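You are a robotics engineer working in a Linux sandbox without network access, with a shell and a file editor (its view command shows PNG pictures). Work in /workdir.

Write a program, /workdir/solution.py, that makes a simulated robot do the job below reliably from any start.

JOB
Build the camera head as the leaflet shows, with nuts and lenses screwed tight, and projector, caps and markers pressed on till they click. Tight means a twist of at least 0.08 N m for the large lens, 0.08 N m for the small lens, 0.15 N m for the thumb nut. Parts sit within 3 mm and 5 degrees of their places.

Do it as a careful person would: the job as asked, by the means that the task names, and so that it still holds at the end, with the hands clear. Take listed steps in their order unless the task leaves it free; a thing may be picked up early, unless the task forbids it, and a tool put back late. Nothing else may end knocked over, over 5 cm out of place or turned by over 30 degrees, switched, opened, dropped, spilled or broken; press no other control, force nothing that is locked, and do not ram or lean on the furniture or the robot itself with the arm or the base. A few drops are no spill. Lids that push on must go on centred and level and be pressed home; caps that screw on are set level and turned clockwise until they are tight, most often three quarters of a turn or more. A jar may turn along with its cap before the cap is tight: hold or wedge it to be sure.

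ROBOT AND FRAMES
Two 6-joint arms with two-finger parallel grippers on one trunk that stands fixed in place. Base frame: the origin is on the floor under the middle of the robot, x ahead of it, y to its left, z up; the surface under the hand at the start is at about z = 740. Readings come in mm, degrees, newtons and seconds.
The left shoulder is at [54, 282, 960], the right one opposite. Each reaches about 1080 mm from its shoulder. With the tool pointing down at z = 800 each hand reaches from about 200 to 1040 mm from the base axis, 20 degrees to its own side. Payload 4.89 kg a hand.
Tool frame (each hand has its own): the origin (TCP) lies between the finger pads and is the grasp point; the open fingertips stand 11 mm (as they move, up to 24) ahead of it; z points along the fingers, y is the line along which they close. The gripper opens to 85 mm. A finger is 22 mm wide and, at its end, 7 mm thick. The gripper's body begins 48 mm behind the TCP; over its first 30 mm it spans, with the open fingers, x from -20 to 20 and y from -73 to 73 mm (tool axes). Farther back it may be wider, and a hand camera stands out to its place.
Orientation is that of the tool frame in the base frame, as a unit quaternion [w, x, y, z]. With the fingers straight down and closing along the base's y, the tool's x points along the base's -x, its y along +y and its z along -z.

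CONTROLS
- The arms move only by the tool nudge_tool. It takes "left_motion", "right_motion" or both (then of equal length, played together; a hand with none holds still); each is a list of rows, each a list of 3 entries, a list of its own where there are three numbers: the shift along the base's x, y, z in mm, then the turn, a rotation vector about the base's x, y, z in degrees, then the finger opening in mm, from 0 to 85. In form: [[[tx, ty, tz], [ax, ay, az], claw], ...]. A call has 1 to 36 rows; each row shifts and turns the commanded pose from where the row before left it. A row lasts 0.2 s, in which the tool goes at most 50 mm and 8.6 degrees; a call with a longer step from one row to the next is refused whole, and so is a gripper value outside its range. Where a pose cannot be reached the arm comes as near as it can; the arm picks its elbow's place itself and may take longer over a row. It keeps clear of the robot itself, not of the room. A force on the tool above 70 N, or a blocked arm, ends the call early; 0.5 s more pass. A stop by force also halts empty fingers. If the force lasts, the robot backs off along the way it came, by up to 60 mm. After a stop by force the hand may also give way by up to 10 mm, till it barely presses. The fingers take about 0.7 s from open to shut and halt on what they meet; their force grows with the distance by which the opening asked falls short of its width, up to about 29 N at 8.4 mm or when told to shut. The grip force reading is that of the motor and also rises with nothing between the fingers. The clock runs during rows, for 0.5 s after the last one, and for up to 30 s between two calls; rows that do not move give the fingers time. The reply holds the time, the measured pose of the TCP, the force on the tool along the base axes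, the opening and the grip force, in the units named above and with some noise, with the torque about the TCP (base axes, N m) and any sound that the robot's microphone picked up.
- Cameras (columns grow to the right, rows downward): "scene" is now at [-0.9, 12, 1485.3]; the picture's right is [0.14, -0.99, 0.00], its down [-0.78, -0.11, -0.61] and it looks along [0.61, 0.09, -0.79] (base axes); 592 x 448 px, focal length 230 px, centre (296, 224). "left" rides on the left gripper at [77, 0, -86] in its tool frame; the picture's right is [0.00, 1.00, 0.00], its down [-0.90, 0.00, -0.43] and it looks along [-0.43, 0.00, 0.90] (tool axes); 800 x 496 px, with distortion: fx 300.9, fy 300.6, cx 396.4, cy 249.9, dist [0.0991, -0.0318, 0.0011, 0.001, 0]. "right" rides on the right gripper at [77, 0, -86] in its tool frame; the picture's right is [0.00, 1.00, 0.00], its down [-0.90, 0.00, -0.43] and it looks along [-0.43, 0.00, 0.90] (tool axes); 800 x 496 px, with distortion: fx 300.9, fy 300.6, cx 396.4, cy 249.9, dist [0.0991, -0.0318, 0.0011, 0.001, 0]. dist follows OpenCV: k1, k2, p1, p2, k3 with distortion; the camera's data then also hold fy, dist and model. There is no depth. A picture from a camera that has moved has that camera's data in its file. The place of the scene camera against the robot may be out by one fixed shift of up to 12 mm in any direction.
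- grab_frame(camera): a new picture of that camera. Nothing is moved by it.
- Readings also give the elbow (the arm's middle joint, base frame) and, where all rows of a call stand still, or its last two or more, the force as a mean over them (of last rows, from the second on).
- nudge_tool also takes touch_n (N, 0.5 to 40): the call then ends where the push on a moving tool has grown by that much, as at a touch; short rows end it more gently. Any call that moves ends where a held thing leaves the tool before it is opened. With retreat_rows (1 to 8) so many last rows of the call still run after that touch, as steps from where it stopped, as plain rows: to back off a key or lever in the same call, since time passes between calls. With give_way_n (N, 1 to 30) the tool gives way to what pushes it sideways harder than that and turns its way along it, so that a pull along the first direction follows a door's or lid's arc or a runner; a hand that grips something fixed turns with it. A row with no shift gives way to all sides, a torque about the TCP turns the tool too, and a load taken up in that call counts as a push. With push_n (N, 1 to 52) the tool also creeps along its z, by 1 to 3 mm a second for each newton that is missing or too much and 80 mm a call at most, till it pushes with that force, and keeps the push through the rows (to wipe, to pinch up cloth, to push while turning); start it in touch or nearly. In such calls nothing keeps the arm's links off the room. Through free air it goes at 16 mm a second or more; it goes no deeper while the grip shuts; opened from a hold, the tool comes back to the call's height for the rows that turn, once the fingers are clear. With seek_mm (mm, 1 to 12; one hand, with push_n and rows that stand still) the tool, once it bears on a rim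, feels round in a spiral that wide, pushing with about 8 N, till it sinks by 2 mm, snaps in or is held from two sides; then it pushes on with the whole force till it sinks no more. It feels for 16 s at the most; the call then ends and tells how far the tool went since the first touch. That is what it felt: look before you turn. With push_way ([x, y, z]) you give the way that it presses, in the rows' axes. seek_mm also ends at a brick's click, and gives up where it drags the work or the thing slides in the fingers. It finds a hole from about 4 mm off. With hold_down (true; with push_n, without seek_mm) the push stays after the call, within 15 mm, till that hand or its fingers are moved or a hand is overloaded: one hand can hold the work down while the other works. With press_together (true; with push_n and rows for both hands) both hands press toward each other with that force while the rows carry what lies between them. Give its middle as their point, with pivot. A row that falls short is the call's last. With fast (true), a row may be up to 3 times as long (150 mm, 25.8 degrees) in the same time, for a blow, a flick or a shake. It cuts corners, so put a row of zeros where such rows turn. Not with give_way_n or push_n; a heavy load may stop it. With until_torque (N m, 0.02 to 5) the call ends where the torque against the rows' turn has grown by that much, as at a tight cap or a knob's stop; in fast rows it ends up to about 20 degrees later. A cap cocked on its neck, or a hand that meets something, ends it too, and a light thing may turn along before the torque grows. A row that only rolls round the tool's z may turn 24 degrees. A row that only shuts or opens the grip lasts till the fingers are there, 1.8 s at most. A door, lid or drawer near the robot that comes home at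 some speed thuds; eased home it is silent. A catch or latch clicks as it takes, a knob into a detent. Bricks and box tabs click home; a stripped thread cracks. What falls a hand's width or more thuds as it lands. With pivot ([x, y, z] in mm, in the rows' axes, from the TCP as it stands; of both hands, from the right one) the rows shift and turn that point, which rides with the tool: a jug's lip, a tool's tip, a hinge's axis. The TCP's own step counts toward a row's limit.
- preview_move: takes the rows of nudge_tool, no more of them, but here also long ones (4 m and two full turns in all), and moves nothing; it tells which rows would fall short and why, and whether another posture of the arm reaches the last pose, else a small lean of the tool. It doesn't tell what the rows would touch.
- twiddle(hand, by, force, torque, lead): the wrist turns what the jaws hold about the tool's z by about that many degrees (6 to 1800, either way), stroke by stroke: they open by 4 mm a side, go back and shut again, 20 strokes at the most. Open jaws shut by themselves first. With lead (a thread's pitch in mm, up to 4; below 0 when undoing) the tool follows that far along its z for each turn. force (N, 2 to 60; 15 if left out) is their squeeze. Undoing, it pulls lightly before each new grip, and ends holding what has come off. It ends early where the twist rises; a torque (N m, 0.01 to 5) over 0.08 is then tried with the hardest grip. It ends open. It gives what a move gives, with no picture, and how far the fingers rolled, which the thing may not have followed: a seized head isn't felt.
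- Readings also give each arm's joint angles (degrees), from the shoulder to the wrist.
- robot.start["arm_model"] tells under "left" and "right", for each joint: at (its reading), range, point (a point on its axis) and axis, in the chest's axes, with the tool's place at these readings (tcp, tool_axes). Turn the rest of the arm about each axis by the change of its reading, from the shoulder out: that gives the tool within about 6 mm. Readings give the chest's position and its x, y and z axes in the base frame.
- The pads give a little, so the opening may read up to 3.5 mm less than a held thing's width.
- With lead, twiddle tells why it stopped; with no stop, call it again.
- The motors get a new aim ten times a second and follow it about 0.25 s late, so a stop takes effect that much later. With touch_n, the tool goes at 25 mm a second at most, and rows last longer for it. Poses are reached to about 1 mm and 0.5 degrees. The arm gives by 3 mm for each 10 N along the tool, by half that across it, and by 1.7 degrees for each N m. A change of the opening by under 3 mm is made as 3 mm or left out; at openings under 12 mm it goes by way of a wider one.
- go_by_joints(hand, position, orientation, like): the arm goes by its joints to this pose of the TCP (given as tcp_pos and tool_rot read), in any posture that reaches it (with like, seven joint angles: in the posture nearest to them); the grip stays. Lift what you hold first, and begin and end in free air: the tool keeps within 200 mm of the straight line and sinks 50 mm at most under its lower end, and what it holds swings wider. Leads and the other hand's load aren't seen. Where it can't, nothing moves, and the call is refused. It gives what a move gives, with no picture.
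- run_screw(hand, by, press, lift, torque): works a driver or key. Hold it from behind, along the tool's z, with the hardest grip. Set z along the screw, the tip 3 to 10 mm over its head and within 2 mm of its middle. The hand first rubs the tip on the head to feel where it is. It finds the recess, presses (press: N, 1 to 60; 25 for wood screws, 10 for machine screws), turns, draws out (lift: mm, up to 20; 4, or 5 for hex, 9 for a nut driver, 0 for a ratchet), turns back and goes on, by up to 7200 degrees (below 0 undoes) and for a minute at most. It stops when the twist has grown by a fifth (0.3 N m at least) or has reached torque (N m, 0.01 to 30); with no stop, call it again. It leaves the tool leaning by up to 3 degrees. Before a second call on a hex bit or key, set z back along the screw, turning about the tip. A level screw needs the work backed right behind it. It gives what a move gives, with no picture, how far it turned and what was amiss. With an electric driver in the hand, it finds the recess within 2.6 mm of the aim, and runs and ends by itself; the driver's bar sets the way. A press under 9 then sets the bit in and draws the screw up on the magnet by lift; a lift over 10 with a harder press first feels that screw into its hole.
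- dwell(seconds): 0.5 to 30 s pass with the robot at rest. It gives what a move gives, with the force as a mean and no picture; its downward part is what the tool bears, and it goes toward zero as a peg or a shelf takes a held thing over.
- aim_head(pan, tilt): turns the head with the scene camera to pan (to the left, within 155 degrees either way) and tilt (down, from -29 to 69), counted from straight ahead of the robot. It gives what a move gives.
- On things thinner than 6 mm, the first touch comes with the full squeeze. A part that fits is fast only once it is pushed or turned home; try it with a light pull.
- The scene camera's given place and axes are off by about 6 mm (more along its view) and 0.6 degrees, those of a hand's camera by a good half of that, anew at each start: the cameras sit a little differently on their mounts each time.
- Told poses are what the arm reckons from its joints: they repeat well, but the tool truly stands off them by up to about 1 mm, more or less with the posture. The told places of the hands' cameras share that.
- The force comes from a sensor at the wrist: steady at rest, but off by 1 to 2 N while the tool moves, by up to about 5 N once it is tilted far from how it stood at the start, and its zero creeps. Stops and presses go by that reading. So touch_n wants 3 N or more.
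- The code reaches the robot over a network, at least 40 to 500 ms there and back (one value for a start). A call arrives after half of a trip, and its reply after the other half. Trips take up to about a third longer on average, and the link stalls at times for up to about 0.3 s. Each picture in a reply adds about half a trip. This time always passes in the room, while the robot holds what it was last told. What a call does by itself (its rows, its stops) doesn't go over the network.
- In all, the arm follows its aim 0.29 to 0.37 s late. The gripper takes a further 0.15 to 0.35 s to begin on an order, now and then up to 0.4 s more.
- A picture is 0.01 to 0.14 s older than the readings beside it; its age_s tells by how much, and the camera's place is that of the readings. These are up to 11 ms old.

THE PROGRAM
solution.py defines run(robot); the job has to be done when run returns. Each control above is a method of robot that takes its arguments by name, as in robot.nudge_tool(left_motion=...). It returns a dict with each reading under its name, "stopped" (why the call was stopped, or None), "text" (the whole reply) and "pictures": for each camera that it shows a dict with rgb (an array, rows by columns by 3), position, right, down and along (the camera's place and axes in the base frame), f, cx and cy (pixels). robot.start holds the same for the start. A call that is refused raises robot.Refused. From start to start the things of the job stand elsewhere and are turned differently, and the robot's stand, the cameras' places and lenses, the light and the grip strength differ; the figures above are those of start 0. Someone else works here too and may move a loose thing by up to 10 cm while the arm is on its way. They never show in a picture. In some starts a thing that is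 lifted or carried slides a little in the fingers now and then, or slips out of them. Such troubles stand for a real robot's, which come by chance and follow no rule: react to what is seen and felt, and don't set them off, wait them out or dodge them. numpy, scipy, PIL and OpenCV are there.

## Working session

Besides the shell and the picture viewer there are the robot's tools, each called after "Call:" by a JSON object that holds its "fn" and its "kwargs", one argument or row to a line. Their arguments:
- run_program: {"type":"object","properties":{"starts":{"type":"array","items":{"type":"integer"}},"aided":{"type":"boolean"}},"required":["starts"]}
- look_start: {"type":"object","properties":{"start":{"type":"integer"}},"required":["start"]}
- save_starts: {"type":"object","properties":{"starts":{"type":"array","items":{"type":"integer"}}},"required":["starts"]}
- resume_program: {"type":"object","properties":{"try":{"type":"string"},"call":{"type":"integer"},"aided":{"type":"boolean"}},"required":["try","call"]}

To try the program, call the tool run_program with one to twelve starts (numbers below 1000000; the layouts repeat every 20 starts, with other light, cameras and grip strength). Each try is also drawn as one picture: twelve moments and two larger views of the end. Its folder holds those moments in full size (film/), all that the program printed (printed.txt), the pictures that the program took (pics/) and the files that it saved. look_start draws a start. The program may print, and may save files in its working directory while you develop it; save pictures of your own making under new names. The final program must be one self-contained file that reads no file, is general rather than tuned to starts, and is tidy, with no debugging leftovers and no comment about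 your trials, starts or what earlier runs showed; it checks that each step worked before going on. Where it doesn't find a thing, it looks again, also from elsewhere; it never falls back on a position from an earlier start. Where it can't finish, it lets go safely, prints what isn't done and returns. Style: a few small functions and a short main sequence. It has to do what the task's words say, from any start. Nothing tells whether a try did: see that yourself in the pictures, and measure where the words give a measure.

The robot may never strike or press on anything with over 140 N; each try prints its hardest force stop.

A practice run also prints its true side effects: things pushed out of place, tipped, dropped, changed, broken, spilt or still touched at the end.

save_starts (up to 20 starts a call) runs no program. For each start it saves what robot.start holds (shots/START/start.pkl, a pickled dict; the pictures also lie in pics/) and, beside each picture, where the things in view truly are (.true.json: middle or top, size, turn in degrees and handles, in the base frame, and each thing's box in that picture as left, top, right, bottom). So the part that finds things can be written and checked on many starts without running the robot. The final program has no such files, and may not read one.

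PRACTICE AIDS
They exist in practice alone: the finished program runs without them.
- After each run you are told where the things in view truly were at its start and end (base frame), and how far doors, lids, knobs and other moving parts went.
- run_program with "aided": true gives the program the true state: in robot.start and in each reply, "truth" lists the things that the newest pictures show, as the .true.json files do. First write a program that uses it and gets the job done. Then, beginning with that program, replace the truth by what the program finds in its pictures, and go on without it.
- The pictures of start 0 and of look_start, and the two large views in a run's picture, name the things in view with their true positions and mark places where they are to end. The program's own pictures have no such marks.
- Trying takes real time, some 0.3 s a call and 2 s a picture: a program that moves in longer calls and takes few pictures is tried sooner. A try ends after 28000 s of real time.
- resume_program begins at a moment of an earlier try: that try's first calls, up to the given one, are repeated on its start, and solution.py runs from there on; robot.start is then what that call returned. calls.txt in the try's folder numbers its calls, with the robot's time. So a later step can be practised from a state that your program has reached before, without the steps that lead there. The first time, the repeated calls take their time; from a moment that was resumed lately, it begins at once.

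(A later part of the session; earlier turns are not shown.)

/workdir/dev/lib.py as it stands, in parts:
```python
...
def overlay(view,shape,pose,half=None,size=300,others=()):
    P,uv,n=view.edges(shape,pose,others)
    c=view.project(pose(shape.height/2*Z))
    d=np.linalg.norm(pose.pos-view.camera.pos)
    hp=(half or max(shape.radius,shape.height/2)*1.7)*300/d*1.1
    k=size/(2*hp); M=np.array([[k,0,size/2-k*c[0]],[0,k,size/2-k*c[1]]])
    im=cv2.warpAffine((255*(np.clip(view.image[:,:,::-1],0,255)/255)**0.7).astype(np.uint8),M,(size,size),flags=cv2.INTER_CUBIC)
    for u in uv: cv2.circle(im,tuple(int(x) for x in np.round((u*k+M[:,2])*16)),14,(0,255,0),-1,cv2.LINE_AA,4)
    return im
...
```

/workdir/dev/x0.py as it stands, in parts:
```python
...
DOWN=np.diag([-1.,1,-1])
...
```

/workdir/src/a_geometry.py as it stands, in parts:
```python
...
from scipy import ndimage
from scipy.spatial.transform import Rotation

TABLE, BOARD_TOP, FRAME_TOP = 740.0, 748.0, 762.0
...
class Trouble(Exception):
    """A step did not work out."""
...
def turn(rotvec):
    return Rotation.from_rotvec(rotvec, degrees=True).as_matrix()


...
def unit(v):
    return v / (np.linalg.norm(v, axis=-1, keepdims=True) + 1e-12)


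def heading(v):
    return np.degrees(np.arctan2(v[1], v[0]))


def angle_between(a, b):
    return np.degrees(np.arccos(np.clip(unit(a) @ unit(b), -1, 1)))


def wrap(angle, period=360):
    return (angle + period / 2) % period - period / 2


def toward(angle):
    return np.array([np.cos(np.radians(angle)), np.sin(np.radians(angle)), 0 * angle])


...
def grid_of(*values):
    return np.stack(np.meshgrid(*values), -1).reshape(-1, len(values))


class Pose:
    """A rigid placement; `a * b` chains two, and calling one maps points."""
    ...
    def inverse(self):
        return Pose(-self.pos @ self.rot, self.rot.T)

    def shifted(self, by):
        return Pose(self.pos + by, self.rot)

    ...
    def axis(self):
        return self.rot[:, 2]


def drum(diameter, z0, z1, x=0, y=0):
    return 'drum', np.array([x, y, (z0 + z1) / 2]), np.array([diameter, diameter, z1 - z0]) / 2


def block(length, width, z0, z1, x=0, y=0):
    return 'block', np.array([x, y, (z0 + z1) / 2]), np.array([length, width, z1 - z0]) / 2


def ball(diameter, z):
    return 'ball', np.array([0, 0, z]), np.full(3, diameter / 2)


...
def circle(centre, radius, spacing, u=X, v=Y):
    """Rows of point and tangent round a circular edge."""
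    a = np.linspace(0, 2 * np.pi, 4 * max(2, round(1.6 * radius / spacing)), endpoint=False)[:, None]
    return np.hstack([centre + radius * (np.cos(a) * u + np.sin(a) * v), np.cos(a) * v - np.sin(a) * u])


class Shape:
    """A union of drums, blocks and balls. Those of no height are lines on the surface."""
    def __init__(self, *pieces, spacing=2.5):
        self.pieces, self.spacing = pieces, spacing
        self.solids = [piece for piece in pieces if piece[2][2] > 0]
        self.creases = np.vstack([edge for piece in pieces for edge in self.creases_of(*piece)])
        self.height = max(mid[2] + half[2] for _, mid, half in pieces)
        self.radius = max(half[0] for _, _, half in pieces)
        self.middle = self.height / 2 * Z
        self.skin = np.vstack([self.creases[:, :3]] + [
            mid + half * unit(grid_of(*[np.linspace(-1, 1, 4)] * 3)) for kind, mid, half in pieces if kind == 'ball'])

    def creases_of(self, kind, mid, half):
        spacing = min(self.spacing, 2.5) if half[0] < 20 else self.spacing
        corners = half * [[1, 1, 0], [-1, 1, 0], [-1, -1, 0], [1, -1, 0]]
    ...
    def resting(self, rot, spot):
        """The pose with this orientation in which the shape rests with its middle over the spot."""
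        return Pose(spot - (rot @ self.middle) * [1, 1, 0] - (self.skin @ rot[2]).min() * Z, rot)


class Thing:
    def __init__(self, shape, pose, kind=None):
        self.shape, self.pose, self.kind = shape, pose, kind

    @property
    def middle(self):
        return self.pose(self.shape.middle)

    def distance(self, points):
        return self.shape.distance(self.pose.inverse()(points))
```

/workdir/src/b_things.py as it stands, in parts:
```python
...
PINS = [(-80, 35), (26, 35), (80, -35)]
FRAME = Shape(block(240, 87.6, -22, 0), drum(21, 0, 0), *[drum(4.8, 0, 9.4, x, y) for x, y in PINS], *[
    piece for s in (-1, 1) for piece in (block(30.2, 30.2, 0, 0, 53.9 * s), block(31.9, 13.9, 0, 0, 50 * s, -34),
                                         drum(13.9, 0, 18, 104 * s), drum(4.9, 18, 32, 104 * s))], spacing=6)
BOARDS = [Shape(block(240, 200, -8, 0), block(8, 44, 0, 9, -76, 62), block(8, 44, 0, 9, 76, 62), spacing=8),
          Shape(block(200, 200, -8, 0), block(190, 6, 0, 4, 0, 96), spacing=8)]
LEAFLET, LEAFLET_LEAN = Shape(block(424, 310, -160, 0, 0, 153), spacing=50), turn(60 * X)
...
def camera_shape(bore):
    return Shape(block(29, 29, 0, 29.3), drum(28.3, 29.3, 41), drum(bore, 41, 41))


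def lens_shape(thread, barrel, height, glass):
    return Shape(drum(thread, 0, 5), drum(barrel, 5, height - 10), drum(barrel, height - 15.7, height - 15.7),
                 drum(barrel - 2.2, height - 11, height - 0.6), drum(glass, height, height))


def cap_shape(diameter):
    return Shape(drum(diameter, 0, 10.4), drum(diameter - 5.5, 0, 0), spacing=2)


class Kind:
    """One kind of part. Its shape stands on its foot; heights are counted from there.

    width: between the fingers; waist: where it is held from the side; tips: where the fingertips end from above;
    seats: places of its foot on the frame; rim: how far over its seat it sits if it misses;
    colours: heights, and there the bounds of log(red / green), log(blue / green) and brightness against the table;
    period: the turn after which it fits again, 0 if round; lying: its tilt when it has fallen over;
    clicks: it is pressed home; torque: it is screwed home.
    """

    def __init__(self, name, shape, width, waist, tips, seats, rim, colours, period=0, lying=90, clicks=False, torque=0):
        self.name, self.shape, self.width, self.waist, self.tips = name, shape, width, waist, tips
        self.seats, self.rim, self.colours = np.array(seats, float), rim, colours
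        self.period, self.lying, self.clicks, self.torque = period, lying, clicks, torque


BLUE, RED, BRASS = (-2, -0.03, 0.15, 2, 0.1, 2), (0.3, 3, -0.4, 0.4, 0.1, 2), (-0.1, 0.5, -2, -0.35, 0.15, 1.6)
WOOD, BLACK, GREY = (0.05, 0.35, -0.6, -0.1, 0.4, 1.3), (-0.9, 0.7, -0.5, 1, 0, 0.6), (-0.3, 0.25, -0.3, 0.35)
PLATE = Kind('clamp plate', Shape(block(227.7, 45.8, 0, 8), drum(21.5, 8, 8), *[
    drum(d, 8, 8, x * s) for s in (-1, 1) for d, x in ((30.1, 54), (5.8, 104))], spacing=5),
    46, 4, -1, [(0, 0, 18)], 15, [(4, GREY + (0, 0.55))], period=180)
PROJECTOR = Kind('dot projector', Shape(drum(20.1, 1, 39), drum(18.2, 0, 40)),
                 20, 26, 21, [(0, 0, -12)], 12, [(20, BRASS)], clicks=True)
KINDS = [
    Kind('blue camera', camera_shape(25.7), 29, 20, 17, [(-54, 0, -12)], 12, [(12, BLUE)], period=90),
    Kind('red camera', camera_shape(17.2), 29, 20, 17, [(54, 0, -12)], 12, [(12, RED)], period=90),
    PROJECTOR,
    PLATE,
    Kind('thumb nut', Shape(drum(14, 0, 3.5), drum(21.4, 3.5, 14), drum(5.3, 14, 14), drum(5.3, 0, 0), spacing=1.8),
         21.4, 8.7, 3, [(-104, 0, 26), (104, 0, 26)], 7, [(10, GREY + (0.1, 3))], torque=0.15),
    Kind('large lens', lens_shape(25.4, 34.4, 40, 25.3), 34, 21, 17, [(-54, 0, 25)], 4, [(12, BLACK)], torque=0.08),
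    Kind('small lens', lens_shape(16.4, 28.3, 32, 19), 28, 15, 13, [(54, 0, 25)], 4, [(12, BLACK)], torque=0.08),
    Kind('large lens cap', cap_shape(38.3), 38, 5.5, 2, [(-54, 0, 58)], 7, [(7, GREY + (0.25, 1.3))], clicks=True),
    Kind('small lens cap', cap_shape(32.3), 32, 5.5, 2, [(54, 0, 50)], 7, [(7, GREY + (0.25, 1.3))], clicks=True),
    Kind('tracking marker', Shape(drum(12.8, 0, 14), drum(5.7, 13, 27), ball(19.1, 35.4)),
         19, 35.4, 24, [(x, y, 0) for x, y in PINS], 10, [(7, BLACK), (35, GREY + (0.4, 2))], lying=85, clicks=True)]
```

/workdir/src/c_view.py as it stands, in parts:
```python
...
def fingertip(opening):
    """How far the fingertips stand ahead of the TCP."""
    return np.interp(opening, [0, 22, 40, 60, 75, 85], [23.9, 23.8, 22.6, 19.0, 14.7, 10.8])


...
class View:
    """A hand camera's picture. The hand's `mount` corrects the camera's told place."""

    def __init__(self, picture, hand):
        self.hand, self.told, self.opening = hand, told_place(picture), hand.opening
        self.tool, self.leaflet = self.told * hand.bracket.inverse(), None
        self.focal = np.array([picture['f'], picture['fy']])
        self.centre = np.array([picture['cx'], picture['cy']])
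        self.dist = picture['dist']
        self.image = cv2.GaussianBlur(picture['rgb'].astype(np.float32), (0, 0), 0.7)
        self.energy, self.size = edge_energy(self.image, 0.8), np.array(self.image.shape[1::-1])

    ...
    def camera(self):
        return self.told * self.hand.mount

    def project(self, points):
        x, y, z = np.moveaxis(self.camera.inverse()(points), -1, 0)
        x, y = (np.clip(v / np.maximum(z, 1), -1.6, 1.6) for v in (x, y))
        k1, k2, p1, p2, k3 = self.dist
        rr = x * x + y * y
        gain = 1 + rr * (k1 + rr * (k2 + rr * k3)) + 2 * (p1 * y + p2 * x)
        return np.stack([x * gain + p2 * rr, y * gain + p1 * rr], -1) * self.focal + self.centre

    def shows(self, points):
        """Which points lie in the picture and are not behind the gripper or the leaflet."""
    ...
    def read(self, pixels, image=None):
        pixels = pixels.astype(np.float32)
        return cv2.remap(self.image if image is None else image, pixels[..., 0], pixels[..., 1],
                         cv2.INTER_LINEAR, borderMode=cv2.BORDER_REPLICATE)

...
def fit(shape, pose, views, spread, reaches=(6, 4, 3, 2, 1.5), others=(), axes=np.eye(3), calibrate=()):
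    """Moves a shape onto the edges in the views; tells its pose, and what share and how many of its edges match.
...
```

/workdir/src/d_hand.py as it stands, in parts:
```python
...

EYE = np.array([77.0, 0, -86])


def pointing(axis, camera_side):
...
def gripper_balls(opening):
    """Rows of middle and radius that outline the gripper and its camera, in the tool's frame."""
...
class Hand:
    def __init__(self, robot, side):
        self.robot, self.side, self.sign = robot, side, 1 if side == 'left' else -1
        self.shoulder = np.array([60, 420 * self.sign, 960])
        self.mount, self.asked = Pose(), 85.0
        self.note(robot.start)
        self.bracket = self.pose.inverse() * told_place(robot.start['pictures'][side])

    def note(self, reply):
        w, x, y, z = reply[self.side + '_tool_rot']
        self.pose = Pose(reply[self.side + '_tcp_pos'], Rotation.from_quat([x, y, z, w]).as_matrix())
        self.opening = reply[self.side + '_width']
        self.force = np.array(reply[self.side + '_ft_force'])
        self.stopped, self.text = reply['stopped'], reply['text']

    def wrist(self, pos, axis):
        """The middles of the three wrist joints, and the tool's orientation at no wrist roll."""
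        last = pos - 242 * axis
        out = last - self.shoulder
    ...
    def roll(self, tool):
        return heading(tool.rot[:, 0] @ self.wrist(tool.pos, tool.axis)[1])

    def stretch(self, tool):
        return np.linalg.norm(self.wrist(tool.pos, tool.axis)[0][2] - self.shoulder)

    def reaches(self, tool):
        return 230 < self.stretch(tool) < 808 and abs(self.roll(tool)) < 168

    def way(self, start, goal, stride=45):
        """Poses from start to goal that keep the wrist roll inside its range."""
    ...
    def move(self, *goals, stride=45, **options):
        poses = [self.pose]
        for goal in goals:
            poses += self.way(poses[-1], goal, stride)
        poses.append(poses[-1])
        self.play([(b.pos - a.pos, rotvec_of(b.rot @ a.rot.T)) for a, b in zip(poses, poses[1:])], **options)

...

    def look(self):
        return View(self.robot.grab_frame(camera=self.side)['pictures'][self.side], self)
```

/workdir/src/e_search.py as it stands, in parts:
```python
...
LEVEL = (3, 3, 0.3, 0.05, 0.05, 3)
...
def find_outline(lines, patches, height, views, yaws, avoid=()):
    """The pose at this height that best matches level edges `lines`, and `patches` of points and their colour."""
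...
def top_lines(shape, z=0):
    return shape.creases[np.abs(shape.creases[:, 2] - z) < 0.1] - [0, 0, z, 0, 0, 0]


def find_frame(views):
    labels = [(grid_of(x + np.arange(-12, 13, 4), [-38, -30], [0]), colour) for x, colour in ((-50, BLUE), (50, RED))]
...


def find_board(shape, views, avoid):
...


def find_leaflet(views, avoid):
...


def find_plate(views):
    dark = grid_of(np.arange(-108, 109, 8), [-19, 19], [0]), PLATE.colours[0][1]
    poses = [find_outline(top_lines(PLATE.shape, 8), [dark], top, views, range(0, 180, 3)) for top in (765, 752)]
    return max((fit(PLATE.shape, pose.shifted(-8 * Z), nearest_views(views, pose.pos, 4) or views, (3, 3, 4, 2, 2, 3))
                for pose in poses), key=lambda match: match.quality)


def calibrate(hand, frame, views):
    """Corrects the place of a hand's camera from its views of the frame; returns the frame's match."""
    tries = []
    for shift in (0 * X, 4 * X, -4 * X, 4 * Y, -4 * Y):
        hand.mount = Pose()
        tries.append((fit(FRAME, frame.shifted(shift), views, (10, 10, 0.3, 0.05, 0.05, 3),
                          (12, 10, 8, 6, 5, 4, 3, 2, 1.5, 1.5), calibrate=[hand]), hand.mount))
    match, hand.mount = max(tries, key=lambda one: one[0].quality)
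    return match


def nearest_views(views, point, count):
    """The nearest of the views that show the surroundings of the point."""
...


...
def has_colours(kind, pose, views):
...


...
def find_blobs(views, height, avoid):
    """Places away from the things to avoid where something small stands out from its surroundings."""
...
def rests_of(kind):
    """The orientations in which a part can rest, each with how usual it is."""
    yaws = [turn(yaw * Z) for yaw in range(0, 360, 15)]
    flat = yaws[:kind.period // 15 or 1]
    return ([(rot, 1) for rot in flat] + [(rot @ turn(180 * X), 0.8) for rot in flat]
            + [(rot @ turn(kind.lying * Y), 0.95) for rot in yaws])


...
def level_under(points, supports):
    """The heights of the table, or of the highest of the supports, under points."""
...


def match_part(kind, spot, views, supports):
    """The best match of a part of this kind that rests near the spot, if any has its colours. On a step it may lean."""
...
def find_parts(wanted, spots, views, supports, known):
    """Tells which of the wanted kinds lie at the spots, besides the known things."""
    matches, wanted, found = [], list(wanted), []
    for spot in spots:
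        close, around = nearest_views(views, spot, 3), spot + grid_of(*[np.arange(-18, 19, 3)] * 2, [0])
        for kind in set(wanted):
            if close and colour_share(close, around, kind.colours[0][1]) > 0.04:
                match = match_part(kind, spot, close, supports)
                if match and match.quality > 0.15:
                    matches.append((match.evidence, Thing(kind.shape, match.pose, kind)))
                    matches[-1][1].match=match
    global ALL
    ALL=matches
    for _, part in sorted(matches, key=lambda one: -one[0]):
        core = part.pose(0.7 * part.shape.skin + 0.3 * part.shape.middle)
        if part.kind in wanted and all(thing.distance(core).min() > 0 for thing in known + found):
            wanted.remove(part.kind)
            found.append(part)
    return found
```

```bash
cd /workdir && python3 - <<'E'
p='src/e_search.py'; s=open(p).read()
s=s.replace("""                    matches[-1][1].match=match
    global ALL
    ALL=matches
""","")
s=s.replace("turn(180 * X), 0.8)","turn(180 * X), 0.7)")
a=s.index('def find_plate('); b=s.index('def calibrate(')
s=s[:a]+'''def find_plate(views):
    dark = grid_of(np.arange(-108, 109, 8), [-19, 19], [0]), PLATE.colours[0][1]
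    poses = [find_outline(top_lines(PLATE.shape, 8), [dark], top, views, range(0, 180, 3)) for top in (748, 756, 765, 795)]
    return max((fit(PLATE.shape, pose.shifted(-8 * Z), nearest_views(views, pose.pos, 4) or views, (3, 3, 2, 2, 2, 3))
                for pose in poses), key=lambda match: match.quality)


'''+s[b:]
s+='''

def window_up(pose, views):
    """The projector's pose, turned end for end if the views show its dark window at the foot."""
    votes = 0
    for end, outward in ((pose(40 * Z), pose.axis), (pose.pos, -pose.axis)):
        for view in views:
            facing = unit(view.camera.pos - end) @ outward
            if facing > 0.35 and view.shows(end):
                centre, rim = (np.median(view.read(view.project(end + circle(0 * Z, r, 1)[None, :, :3] @ pose.rot.T)), (0, 1))
                               for r in (2, 7.2))
                votes += facing * (outward @ pose.axis) * (min(np.linalg.norm(centre - rim) / np.linalg.norm(rim), 0.8) - 0.35)
    return pose if votes >= 0 else pose * Pose(40 * Z, turn(180 * Y))
'''
open(p,'w').write(s)

p='src/a_geometry.py'; s=open(p).read()
s=s.replace("from scipy.spatial.transform","from scipy.spatial import Delaunay\nfrom scipy.spatial.transform")
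s=s.replace("""if kind == 'ball'])

""","""if kind == 'ball'])
        self.extent = np.linalg.norm(self.skin - self.middle, axis=1).max()

""")
s=s.replace("        self.radius = max(half[0] for _, _, half in pieces)\n","")
s=s.replace("""        self.shape, self.pose, self.kind = shape, pose, kind

""","""        self.shape, self.pose, self.kind = shape, pose, kind

    @property
    def tilt(self):
        return angle_between(self.pose.axis, Z)

""")
open(p,'w').write(s)
p='dev/lib.py'; s=open(p).read(); s=s.replace("max(shape.radius,shape.height/2)*1.7","shape.extent*1.3"); open(p,'w').write(s)

p='src/b_things.py'; s=open(p).read()
a=s.index('class Kind:')
s=s[:a]+'''class Kind:
    """One kind of part. Its shape stands on its foot, and heights are counted from there.

    colours: heights, and there the bounds of log(red / green), log(blue / green) and brightness against the table;
    hold: its width between the fingers, the height where they take it, and where their tips end coming from above;
    seats: the places of its foot on the frame;
    entry: how far over its seat it first bears when it misses, and when it is well centred;
    period: the turn after which it fits again, 0 if it is round; lying: its tilt when it has fallen over;
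    clicks: it is pressed home; torque: it is screwed home.
    """

    def __init__(self, name, shape, colours, hold, seats, entry, period=0, lying=90, clicks=False, torque=0):
        self.name, self.shape, self.colours, self.seats = name, shape, colours, np.array(seats, float)
        (self.width, self.waist, self.tips), (self.rim, self.sunk) = hold, entry
        self.period, self.lying, self.clicks, self.torque = period, lying, clicks, torque


BLUE, RED, BRASS = (-2, -0.03, 0.15, 2, 0.1, 2), (0.3, 3, -0.4, 0.4, 0.1, 2), (-0.1, 0.5, -2, -0.35, 0.15, 1.6)
WOOD, BLACK, GREY = (0.05, 0.35, -0.6, -0.1, 0.4, 1.3), (-0.9, 0.7, -0.5, 1, 0, 0.6), (-0.3, 0.25, -0.3, 0.35)
PLATE = Kind('clamp plate', Shape(block(227.7, 45.8, 0, 8), drum(21.5, 8, 8), *[
    drum(d, 8, 8, x * s) for s in (-1, 1) for d, x in ((30.1, 54), (5.8, 104))], spacing=5),
    [(4, GREY + (0, 0.55))], (46, 5, 0), [(0, 0, 18)], (15, 0), period=180)
PROJECTOR = Kind('dot projector', Shape(drum(20.1, 1, 39), drum(18.2, 0, 40)),
                 [(20, BRASS)], (20, 27, 20), [(0, 0, -12)], (12, 3), clicks=True)
KINDS = [
    Kind('blue camera', camera_shape(25.7), [(12, BLUE)], (29, 22, 16), [(-54, 0, -12)], (12, 0), period=90),
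    Kind('red camera', camera_shape(17.2), [(12, RED)], (29, 22, 16), [(54, 0, -12)], (12, 0), period=90),
    PROJECTOR,
    PLATE,
    Kind('thumb nut', Shape(drum(14, 0, 3.5), drum(21.4, 3.5, 14), drum(5.3, 14, 14), drum(5.3, 0, 0), spacing=1.8),
         [(10, GREY + (0.1, 3))], (21.4, 8.7, 3), [(-104, 0, 26), (104, 0, 26)], (7, 5), torque=0.15),
    Kind('large lens', lens_shape(25.4, 34.4, 40, 25.3), [(12, BLACK)], (34, 22, 15), [(-54, 0, 25)], (4, 3), torque=0.08),
    Kind('small lens', lens_shape(16.4, 28.3, 32, 19), [(12, BLACK)], (28, 16, 10), [(54, 0, 25)], (4, 3), torque=0.08),
    Kind('large lens cap', cap_shape(38.3), [(7, GREY + (0.25, 1.3))], (38, 6, 2), [(-54, 0, 58)], (7, 1.5), clicks=True),
    Kind('small lens cap', cap_shape(32.3), [(7, GREY + (0.25, 1.3))], (32, 6, 2), [(54, 0, 50)], (7, 1.5), clicks=True),
    Kind('tracking marker', Shape(drum(12.8, 0, 14), drum(5.7, 13, 27), ball(19.1, 35.4)),
         [(7, BLACK), (35, GREY + (0.4, 2))], (19, 35.4, 27.5), [(x, y, 0) for x, y in PINS], (10, 3), lying=85, clicks=True)]
'''
open(p,'w').write(s)

p='src/d_hand.py'; s=open(p).read()
s=s.replace('''EYE = np.array([77.0, 0, -86])

''','''EYE, SIGHT, DOWN = np.array([77.0, 0, -86]), unit(np.array([-0.53, 0, 1])), turn(180 * Y)


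def downward(pos, yaw=0, tilt=0):
    """A tool pose with the fingers down and tilted toward `yaw`; the camera is on the other side."""
    return Pose(pos, turn(yaw * Z) @ turn(-tilt * Y) @ DOWN)

''')
s=s.replace('''        self.mount, self.asked = Pose(), 85.0
''','''        self.home = downward([330, 430 * self.sign, 1080])
        self.mount, self.white, self.calibrated = Pose(), None, False
        self.asked, self.part, self.grip, self.snapped = 85.0, None, None, False
''')
s=s.replace('''        self.force = np.array(reply[self.side + '_ft_force'])
        self.stopped, self.text = reply['stopped'], reply['text']
''','''        self.stopped, self.text = reply['stopped'], reply['text']
        self.snapped |= any('snap' in row or 'click' in row for row in self.text.splitlines() if row.startswith('heard'))
        if self.part:
            self.part.pose = self.pose * self.grip
''')
s=s.replace('''        return 230 < self.stretch(tool) < 808 and abs(self.roll(tool)) < 168
''','''        out = tool.pos - 242 * tool.axis - self.shoulder
        return (np.hypot(*out[:2]) > 240 and self.sign * tool.pos[1] > -300
                and 200 < self.stretch(tool) < 808 and abs(self.roll(tool)) < 165)

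    def strain(self, tool):
        """How awkward a pose is for the arm."""
        return ((angle_between(tool.axis, -Z) / 45) ** 3 + (self.roll(tool) / 160) ** 2
                + max(0, self.stretch(tool) - 730) / 50 + max(0, 380 - self.stretch(tool)) / 80)

    def balls(self, tool, opening):
        """Rows of middle and radius that outline the hand and its wrist at this pose."""
        balls, wrist = gripper_balls(opening), self.wrist(tool.pos, tool.axis)[0]
        return np.vstack([np.insert(tool(balls[:, :3]), 3, balls[:, 3], 1), np.insert(wrist, 3, 58, 1)])
''')
s=s.replace('''            poses += self.way(poses[-1], goal, stride)
        poses.append(poses[-1])
''','''            poses += self.way(poses[-1], goal, stride) + [goal] * 2
''')
s=s.replace('''            poses += self.way(poses[-1], goal, stride) + [goal] * 2
''','''            poses += self.way(poses[-1], goal, stride) + [goal] * (1 if goal is goals[-1] else 2)
''')
s=s.replace('''
    def look(self):
        return View(self.robot.grab_frame(camera=self.side)['pictures'][self.side], self)
''','''
    def check_hold(self):
        if self.part and self.opening < self.part.kind.width - 6:
            name, self.part = self.part.kind.name, None
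            raise Trouble(f'the {name} slipped out of the fingers')
''')
open(p,'w').write(s)
p='src/c_view.py'; s=open(p).read()
s=s.replace('''    def __init__(self, picture, hand):
''','''    def __init__(self, picture, hand, leaflet=None):
''').replace("hand.bracket.inverse(), None","hand.bracket.inverse(), leaflet")
open(p,'w').write(s)
E
cat > src/f_bench.py <<'E'


# ---------------------------------------------------------------- moving and looking

WALL = -690
STATIONS = {'right': [(480, -280, 0), (620, -280, 0), (760, -280, 0), (880, -280, 0), (960, -250, 25)],
            'left': [(480, 380, 0), (620, 380, 0), (760, 380, 0), (890, 380, 0), (970, 280, 25),
                     (820, 80, 0), (700, 60, 0), (590, 60, 0), (480, 60, 0)]}


class Bench:
    """What is known of the things on the table, and the hands' ways among them."""

    def __init__(self, robot):
        self.robot, self.hands = robot, [Hand(robot, side) for side in STATIONS]
        self.frame, self.leaflet, self.area = None, None, None
        self.boards, self.loose, self.mounted = [], [], []

    @property
    def things(self):
        return [thing for thing in [self.frame, self.leaflet] + self.boards + self.loose + self.mounted if thing]

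    def missing(self):
        """The kinds of the parts that are not yet mounted, one entry for each part."""
        return [kind for kind in KINDS for _ in kind.seats[sum(part.kind is kind for part in self.mounted):]]

    def set_frame(self, pose):
        for part in self.mounted:
            part.pose = pose * self.frame.pose.inverse() * part.pose
        self.frame = Thing(FRAME, pose)

    def room(self, points, radii=0, skip=None):
        """For each set of balls, its least distance from the table, the wall and the things."""
        gaps = np.minimum(points[..., 2] - TABLE, points[..., 1] - WALL)
        for thing in self.things:
            near = np.linalg.norm(points - thing.middle, axis=-1) < thing.shape.extent + radii + 40
            if thing is not skip and near.any():
                gaps[near] = np.minimum(gaps[near], thing.distance(points[near]))
        return (gaps - radii).min(axis=-1)

    def flies(self, hand, tool):
        """Whether the hand and its load are clear of everything here, and above any loose part."""
        balls = hand.balls(tool, min(hand.asked, 85) if not hand.part else hand.opening)
        if hand.part:
            balls = np.vstack([balls, np.insert((tool * hand.grip)(hand.part.shape.skin), 3, 0, 1)])
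        return ((balls[:, 2] - balls[:, 3]).min() > (796 if self.leaflet else 1015)
                and self.room(balls[:, :3], balls[:, 3], hand.part) > 11)

    def route(self, hand, start, goal):
        """The corners of the lowest clear way from start to goal, if there is one."""
        for height in np.arange(min(start.pos[2], goal.pos[2]), 1150, 12):
            over = [pose.shifted(max(0, height - pose.pos[2]) * Z) for pose in (start, goal)]
            if all(self.flies(hand, pose) for pose in over) and all(
                    self.flies(hand, pose) and hand.stretch(pose) < 815 for pose in hand.way(*over, 25)):
                return [pose for pose, low in zip(over, (start, goal)) if height > low.pos[2]] + [goal]

    def travel(self, hand, goal):
        """Takes the hand over everything in its way to the goal, once the other hand has made room."""
        for other in self.hands:
            if other is not hand and goal is not hand.home and np.linalg.norm(other.pose.pos - other.home.pos) > 20:
                self.travel(other, other.home)
        corners = self.route(hand, hand.pose, goal)
        if not corners:
            via = downward([600, 300 * hand.sign, 1060])
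            legs = self.route(hand, hand.pose, via), self.route(hand, via, goal)
            if not all(legs):
                raise Trouble('there is no clear way for the arm')
            corners = legs[0] + legs[1]
        hand.move(*corners)
        hand.check_hold()
        if hand.stopped:
            raise Trouble('the arm was stopped on its way')

    def look(self, hand):
        return View(self.robot.grab_frame(camera=hand.side)['pictures'][hand.side], hand, self.leaflet)

    def look_at(self, hand, point, side, tilt=12):
        """A close picture of the point, taken from about the direction `side`."""
        options = grid_of(range(-165, 181, 15), [0, 12, 25, 40], [190, 235, 290])
        for off, lean, distance in options[np.argsort(np.abs(options - [0, tilt, 190]) @ [1 / 15, 1 / 10, 1 / 35])]:
            tool = downward(point, side + off + 180, lean) * Pose(-EYE - distance * SIGHT)
            sight = np.linspace(point, tool(EYE), 12)[3:]
            if hand.reaches(tool) and self.flies(hand, tool) and self.room(sight) > 4:
                self.travel(hand, tool)
                return self.look(hand)
        raise Trouble('there is no place to look from')

    def find_fixtures(self, views):
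        """Finds the large things: frame, boards, leaflet and, while it is loose, the clamp plate."""
        guesses = [find_frame(views)] + ([self.frame.pose] if self.frame else [])
        self.set_frame(max((self.match_frame(pose, nearest_views(views, pose.pos, 5) or views) for pose in guesses),
                           key=lambda match: match.quality).pose)
        self.boards, self.loose = [], []
        for shape in BOARDS:
            self.boards.append(Thing(shape, find_board(shape, views, [self.frame] + self.boards)))
        if PLATE in self.missing():
            plate = find_plate(views)
            self.loose = [Thing(PLATE.shape, plate.pose, PLATE)] * (plate.quality > 0.15)
        self.leaflet = Thing(LEAFLET, find_leaflet(views, [self.frame] + self.boards + self.loose))
        for view in views:
            view.leaflet = self.leaflet

    def match_frame(self, pose, views, held=()):
        """Fits the frame from this pose on, leaving out what the parts on it and in the hand hide."""
        hiding = [Thing(part.shape, pose * self.frame.pose.inverse() * part.pose) for part in self.mounted]
        return fit(FRAME, pose, views, LEVEL, (10, 7, 5, 3, 2, 1.5, 1.5), hiding + list(held))

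    def calibrate(self, hand, views):
        """Takes close views of the frame and corrects the place of the hand's camera by them."""
        side = heading(hand.shoulder - self.frame.middle)
        close = [self.look_at(hand, self.frame.pose.pos, side + off, tilt) for off, tilt in ((-90, 0), (0, 25), (0, 0), (90, 0))]
        match = calibrate(hand, self.frame.pose, [view for view in views if view.hand is hand] + close)
        if match.quality < 0.15:
            raise Trouble('the frame was not found')
        self.set_frame(match.pose)
        hand.calibrated = True
        return close

    def survey(self, shift=0):
        """Looks over the whole table and finds everything on it anew."""
        views = []
        for hand in self.hands:
            hand.asked = 85
            for x, y, tilt in STATIONS[hand.side]:
                self.travel(hand, downward([x - abs(shift), y + shift, 1035], shift / 2, tilt))
                views.append(self.look(hand))
            hand.white = np.median([np.median(view.image[:280], (0, 1)) for view in views if view.hand is hand], 0)
        self.find_fixtures(views)
        close = [view for hand in self.hands[::-1] if not hand.calibrated for view in self.calibrate(hand, views)]
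        if close:
            self.find_fixtures(views)
        spots = find_blobs(views, TABLE + 10, [self.frame, self.leaflet] + self.loose + self.mounted)
        wanted = [kind for kind in self.missing() if kind is not PLATE]
        self.loose += find_parts(wanted, spots, views + close, self.boards, self.things)
        if self.area is None:
            standing = [thing.pose(thing.shape.skin) for thing in self.things]
            self.area = Delaunay(np.vstack([skin[skin[:, 2] < FRAME_TOP, :2] for skin in standing]))

    def inspect(self, hand, part):
        """Measures a loose part from close by; returns the views."""
        kind, home = part.kind, heading(hand.shoulder - part.middle)
        first = home + (wrap(heading(part.pose.axis) - home, 180) if 45 < part.tilt < 135 else 45)
        sides = [first, first - np.copysign(90, first - home)]
        hand.asked = 85
        views = [self.look_at(hand, part.middle, side) for side in
                 sorted(sides, key=lambda side: angle_between(toward(side), hand.pose.rot[:, 0]))]
        supports = self.boards + [self.frame] + self.mounted
        match = match_part(kind, part.middle, views, supports) if kind is not PLATE else None
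        for start in [part.pose] + ([match.pose] if match else []):
            free = fit(kind.shape, start, views, (3, 3, 3, 8, 8, 8))
            if has_colours(kind, free.pose, views) and free.evidence > (1.2 * match.evidence if match else 0):
                match = free
        if not match or match.quality < 0.22:
            raise Trouble(f'the {kind.name} is not where it was')
        part.pose = window_up(match.pose, views) if kind is PROJECTOR else match.pose
        return views
E
cat > src/g_plan.py <<'E'


# ---------------------------------------------------------------- choosing grasps and places

Grasp = namedtuple('Grasp', 'cost hand grip opening spin pitch')
Transfer = namedtuple('Transfer', 'cost grasp goal seated')


def crowding(bench, hand, tool, part, opening, lifts=(0,)):
    """How cramped the fingers are at this pose, open and shut, for each lift of the tool; infinite if they don't fit."""
    balls = np.vstack([hand.balls(tool, width) for width in (opening, part.kind.width)])
    shifts = np.vstack([0 * X] + [margin * toward(np.arange(0, 360, 90) + heading(tool.rot[:, 1])).T for margin in (2.5, 6)])
    points = balls[:, :3] + (np.outer(lifts, Z)[:, None] + shifts)[:, :, None]
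    fits = bench.room(points, balls[:, 3], part) > 1.2
    return np.where(fits[:, 0], 3 * ~fits[:, :5].all(axis=1) + ~fits.all(axis=1), np.inf)


def grasps_of(bench, hand, part, pitches):
    """The best grasp for each pitch: the angle between the fingers and the part's axis, 0 from its top."""
    kind, tip = part.kind, fingertip(part.kind.width)
    level = 0 if kind.period else heading(part.pose.rot[2])
    spins = level + (np.arange(0, 360, kind.period or 15) + (kind is PLATE) * 0)
    for pitch in pitches:
        grasps = []
        for spin in spins:
            rot = part.pose.rot @ turn(spin * Z) @ turn(pitch * Y) @ DOWN
            depth = 11 if pitch else kind.waist - kind.tips
            tool = Pose(part.pose(kind.waist * Z) - (tip - depth) * rot[:, 2], rot)
            if (abs(rot[2, 1]) > (0.35 if kind.period else 0.15) or rot[2, 2] > -0.48
                    or not hand.reaches(tool) or not hand.reaches(tool.shifted(70 * Z))):
                continue
            lifts = np.arange(0, 13, 1.0)
            lifts = lifts[(lifts * abs(rot[2, 0]) < 8.6) & (depth + lifts * rot[2, 2] > 2)]
            for play, penalty in ((16, 0), (8, 1.5)):
                costs = crowding(bench, hand, tool, part, kind.width + play, lifts) + lifts / 6 + penalty
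                grip = tool.shifted(lifts[costs.argmin()] * Z).inverse() * part.pose
                grasps.append(Grasp(costs.min() + hand.strain(tool), hand, grip, kind.width + play, spin, pitch))
                if costs.min() < 3:
                    break
        yield from sorted((grasp for grasp in grasps if np.isfinite(grasp.cost)), key=lambda grasp: grasp.cost)[:2]


def best_goal(bench, part, grasp, goals, headroom):
    """Of pairs of cost and pose for the part, the one that suits the arm best, with its whole cost."""
    hand, options, best = grasp.hand, [], (np.inf, None)
    for cost, goal in goals:
        tool = goal * grasp.grip.inverse()
        if tool.axis[2] < -0.48 and hand.reaches(tool) and hand.reaches(tool.shifted(headroom * Z)):
            options.append((cost + hand.strain(tool), goal, tool))
    for cost, goal, tool in sorted(options, key=lambda option: option[0]):
        if cost < best[0]:
            best = min(best, (cost + crowding(bench, hand, tool, part, part.kind.width + 11)[0], goal), key=lambda one: one[0])
    return best


def seat_goals(bench, kind, seat, grasp):
    """The part's poses on its seat; those are better from which the hand's camera sees much of the frame."""
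    for yaw in range(0, 360, kind.period or 15):
        pose = Pose(seat, turn(yaw * Z))
        eye = (pose * grasp.grip.inverse())(EYE)
        yield max(0, abs(eye[0]) - 60) / 40, bench.frame.pose * pose


def free_spots(bench, part, hands):
    """Level places with room round them that one of the hands reaches from above, the nearest to the part first."""
    spots = grid_of(np.arange(400, 950, 25), np.arange(-450, 500, 25), [0.0])
    ring = np.vstack([0 * X, 30 * toward(np.arange(0, 360, 30)).T])
    levels = level_under(spots[:, None] + ring, bench.boards)
    spots[:, 2] = levels[:, 0]
    free = (np.ptp(levels, axis=1) == 0) & (bench.area.find_simplex((spots[:, None] + ring)[..., :2]) >= 0).all(axis=1)
    for thing in bench.things:
        if thing is not part and thing not in bench.boards:
            free &= thing.distance(spots + 20 * Z) > 45
    spots = [spot for spot in spots[free] if any(
        hand.reaches(downward(spot + 100 * Z)) and hand.stretch(downward(spot + 100 * Z)) < 770 for hand in hands)]
    return sorted(spots, key=lambda spot: np.linalg.norm(spot - part.middle))


def rest_goals(bench, part, grasp, spots, lean):
    """The part's poses, leaning so about the fingers' closing line, on some of the spots that the hand reaches."""
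    hand, shape = grasp.hand, part.shape
    spots = [spot for spot in spots if hand.stretch(downward(spot + 60 * Z)) < 830]
    for spot in spots[:3] + spots[3:200:len(spots) // 12 + 1]:
        for yaw in range(0, 360, 20):
            goal = shape.resting(turn(yaw * Z) @ turn(lean * Y) @ turn(-grasp.spin * Z), spot)
            if lean and angle_between(goal.axis, (hand.shoulder - spot) * [1, 1, 0]) > 70:
                continue
            if part.kind is PLATE and not lies_free(bench, part, goal):
                continue
            yield np.linalg.norm(spot - part.middle) / 300, goal


def lies_free(bench, part, goal):
    skin = goal(1.1 * part.shape.skin)
    return (np.ptp(level_under(skin, bench.boards)) == 0 and (bench.area.find_simplex(skin[:, :2]) >= 0).all()
            and bench.room(skin + 12 * Z, 0, part) > 8)


def fitters(bench, kind, seat):
    """The hands that reach the seat from above."""
    tool = downward(bench.frame.pose(seat) + (kind.tips + 24 + 40) * Z)
    return [hand for hand in bench.hands if hand.reaches(tool) and hand.stretch(tool) < 803]


def plan(bench, part, seat, preferred=None):
    """The part's next transfer: onto its seat if that can be done, else upright to a free spot, else lying there."""
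    kind = part.kind

    def best(hands, pitches, goals_of, seated=False):
        transfers = []
        for grasp in (grasp for hand in hands for grasp in grasps_of(bench, hand, part, pitches)):
            cost, goal = best_goal(bench, part, grasp, goals_of(grasp), 40 if seated else 70)
            if goal:
                transfers.append(Transfer(cost + grasp.cost - 2 * (grasp.hand is preferred), grasp, goal, seated))
        return min((t for t in transfers if np.isfinite(t.cost)), key=lambda t: t.cost, default=None)

    hands = fitters(bench, kind, seat)
    transfer = best(hands, [0], lambda grasp: seat_goals(bench, kind, seat, grasp), True)
    if not transfer:
        spots = free_spots(bench, part, hands)
        transfer = (best(bench.hands, [0, -20, 20, -33, 33, -45, 45, -57, 57], lambda grasp: rest_goals(bench, part, grasp, spots, 0))
                    or best(bench.hands, [sign * pitch for sign in (-1, 1) for pitch in (60, 90, 120, 135, 147)],
                            lambda grasp: rest_goals(bench, part, grasp, spots, -np.sign(grasp.pitch) * kind.lying)))
    if not transfer:
        raise Trouble(f'the {kind.name} is out of reach')
    return transfer
E
sed -i 's/level + (np.arange(0, 360, kind.period or 15) + (kind is PLATE) \* 0)/level + np.arange(0, 360, kind.period or 15)/' src/g_plan.py
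sed -n 1,60p layouts.txt | grep -n "tilt" | awk '{print}' | sed -n 28,48p; python3 - <<'E'
import json
print(open('/workdir/shots/0/pics/000_scene.true.json').read()[:700])
E
```

```text
30:  thumb nut          [611.0, -222.0, 747.0] [22.0, 22.0, 14.0] yaw -22.0 tilt 0 [740.0, 754.0]
31:  thumb nut          [703.0, -78.0, 747.0] [22.0, 22.0, 14.0] yaw 163.0 tilt 0 [740.0, 754.0]
32:  tracking marker    [600.0, -305.0, 748.0] [19.0, 19.0, 45.0] yaw 27.0 tilt 85 [737.0, 760.0]
33:  tracking marker    [862.0, -250.0, 748.0] [19.0, 19.0, 45.0] yaw 3.0 tilt 85 [734.0, 763.0]
34:  tracking marker    [875.0, -182.0, 748.0] [19.0, 19.0, 45.0] yaw 123.0 tilt 85 [734.0, 763.0]
36:  blue camera        [412.0, 172.0, 760.0] [29.0, 29.0, 41.0] yaw -122.0 tilt 0 [740.0, 781.0]
37:  camera head frame  [665.0, 69.0, 767.0] [240.0, 88.0, 55.0] yaw -110.0 tilt 0 [740.0, 795.0]
38:  clamp plate        [712.0, -208.0, 761.0] [228.0, 46.0, 8.0] yaw -77.0 tilt 0 [757.0, 765.0]
39:  dot projector      [497.0, 138.0, 750.0] [20.0, 20.0, 40.0] yaw 166.0 tilt 90 [740.0, 760.0]
40:  large lens         [616.0, 251.0, 768.0] [34.0, 34.0, 40.0] yaw -16.0 tilt 0 [748.0, 788.0]
41:  large lens cap     [770.0, 509.0, 745.0] [38.0, 38.0, 11.0] yaw -127.0 tilt 0 [740.0, 751.0]
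42:  parts board        [630.0, 335.0, 746.0] [200.0, 200.0, 12.0] yaw -90.0 tilt 0 [740.0, 752.0]
43:  parts board        [652.0, -221.0, 748.0] [240.0, 200.0, 17.0] yaw -77.0 tilt 0 [740.0, 757.0]
44:  red camera         [530.0, 56.0, 760.0] [29.0, 29.0, 41.0] yaw 127.0 tilt 0 [740.0, 781.0]
45:  small lens         [803.0, 428.0, 756.0] [28.0, 28.0, 32.0] yaw 92.0 tilt 0 [740.0, 772.0]
46:  small lens cap     [468.0, 263.0, 745.0] [32.0, 32.0, 11.0] yaw 166.0 tilt 0 [740.0, 751.0]
47:  thumb nut          [418.0, -118.0, 747.0] [22.0, 22.0, 14.0] yaw 164.0 tilt 0 [740.0, 754.0]
48:  thumb nut          [554.0, -15.0, 747.0] [22.0, 22.0, 14.0] yaw 83.0 tilt 0 [740.0, 754.0]
49:  tracking marker    [612.0, -245.0, 756.0] [19.0, 19.0, 45.0] yaw 60.0 tilt 85 [745.0, 768.0]
50:  tracking marker    [646.0, -177.0, 756.0] [19.0, 19.0, 45.0] yaw 132.0 tilt 85 [745.0, 768.0]
51:  tracking marker    [663.0, -274.0, 756.0] [19.0, 19.0, 45.0] yaw 25.0 tilt 85 [745.0, 768.0]
{"time_s": 0.0, "things": [{"name": "camera head frame", "centre": [624.0, 75.0, 767.0], "size": [240.0, 88.0, 55.0], "yaw": -89.0, "tilt": 0, "foot_top_z": [740.0, 795.0], "box": [272, 201, 331, 226]}, {"name": "blue camera", "centre": [534.0, 290.0, 768.0], "size": [29.0, 29.0, 41.0], "yaw": 25.0, "tilt": 0, "foot_top_z": [748.0, 789.0], "box": [241, 215, 250, 228]}, {"name": "red camera", "centre": [725.0, 39.0, 760.0], "size": [29.0, 29.0, 41.0], "yaw": 8.0, "tilt": 0, "foot_top_z": [740.0, 781.0], "box": [310, 190, 317, 201]}, {"name": "clamp plate", "centre": [658.0, -230.0, 761.0], "size": [228.0, 46.0, 8.0], "yaw": -90.0, "tilt": 0, "foot_top_z": [757.0, 765.0], "box": [348, 207, 405
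```

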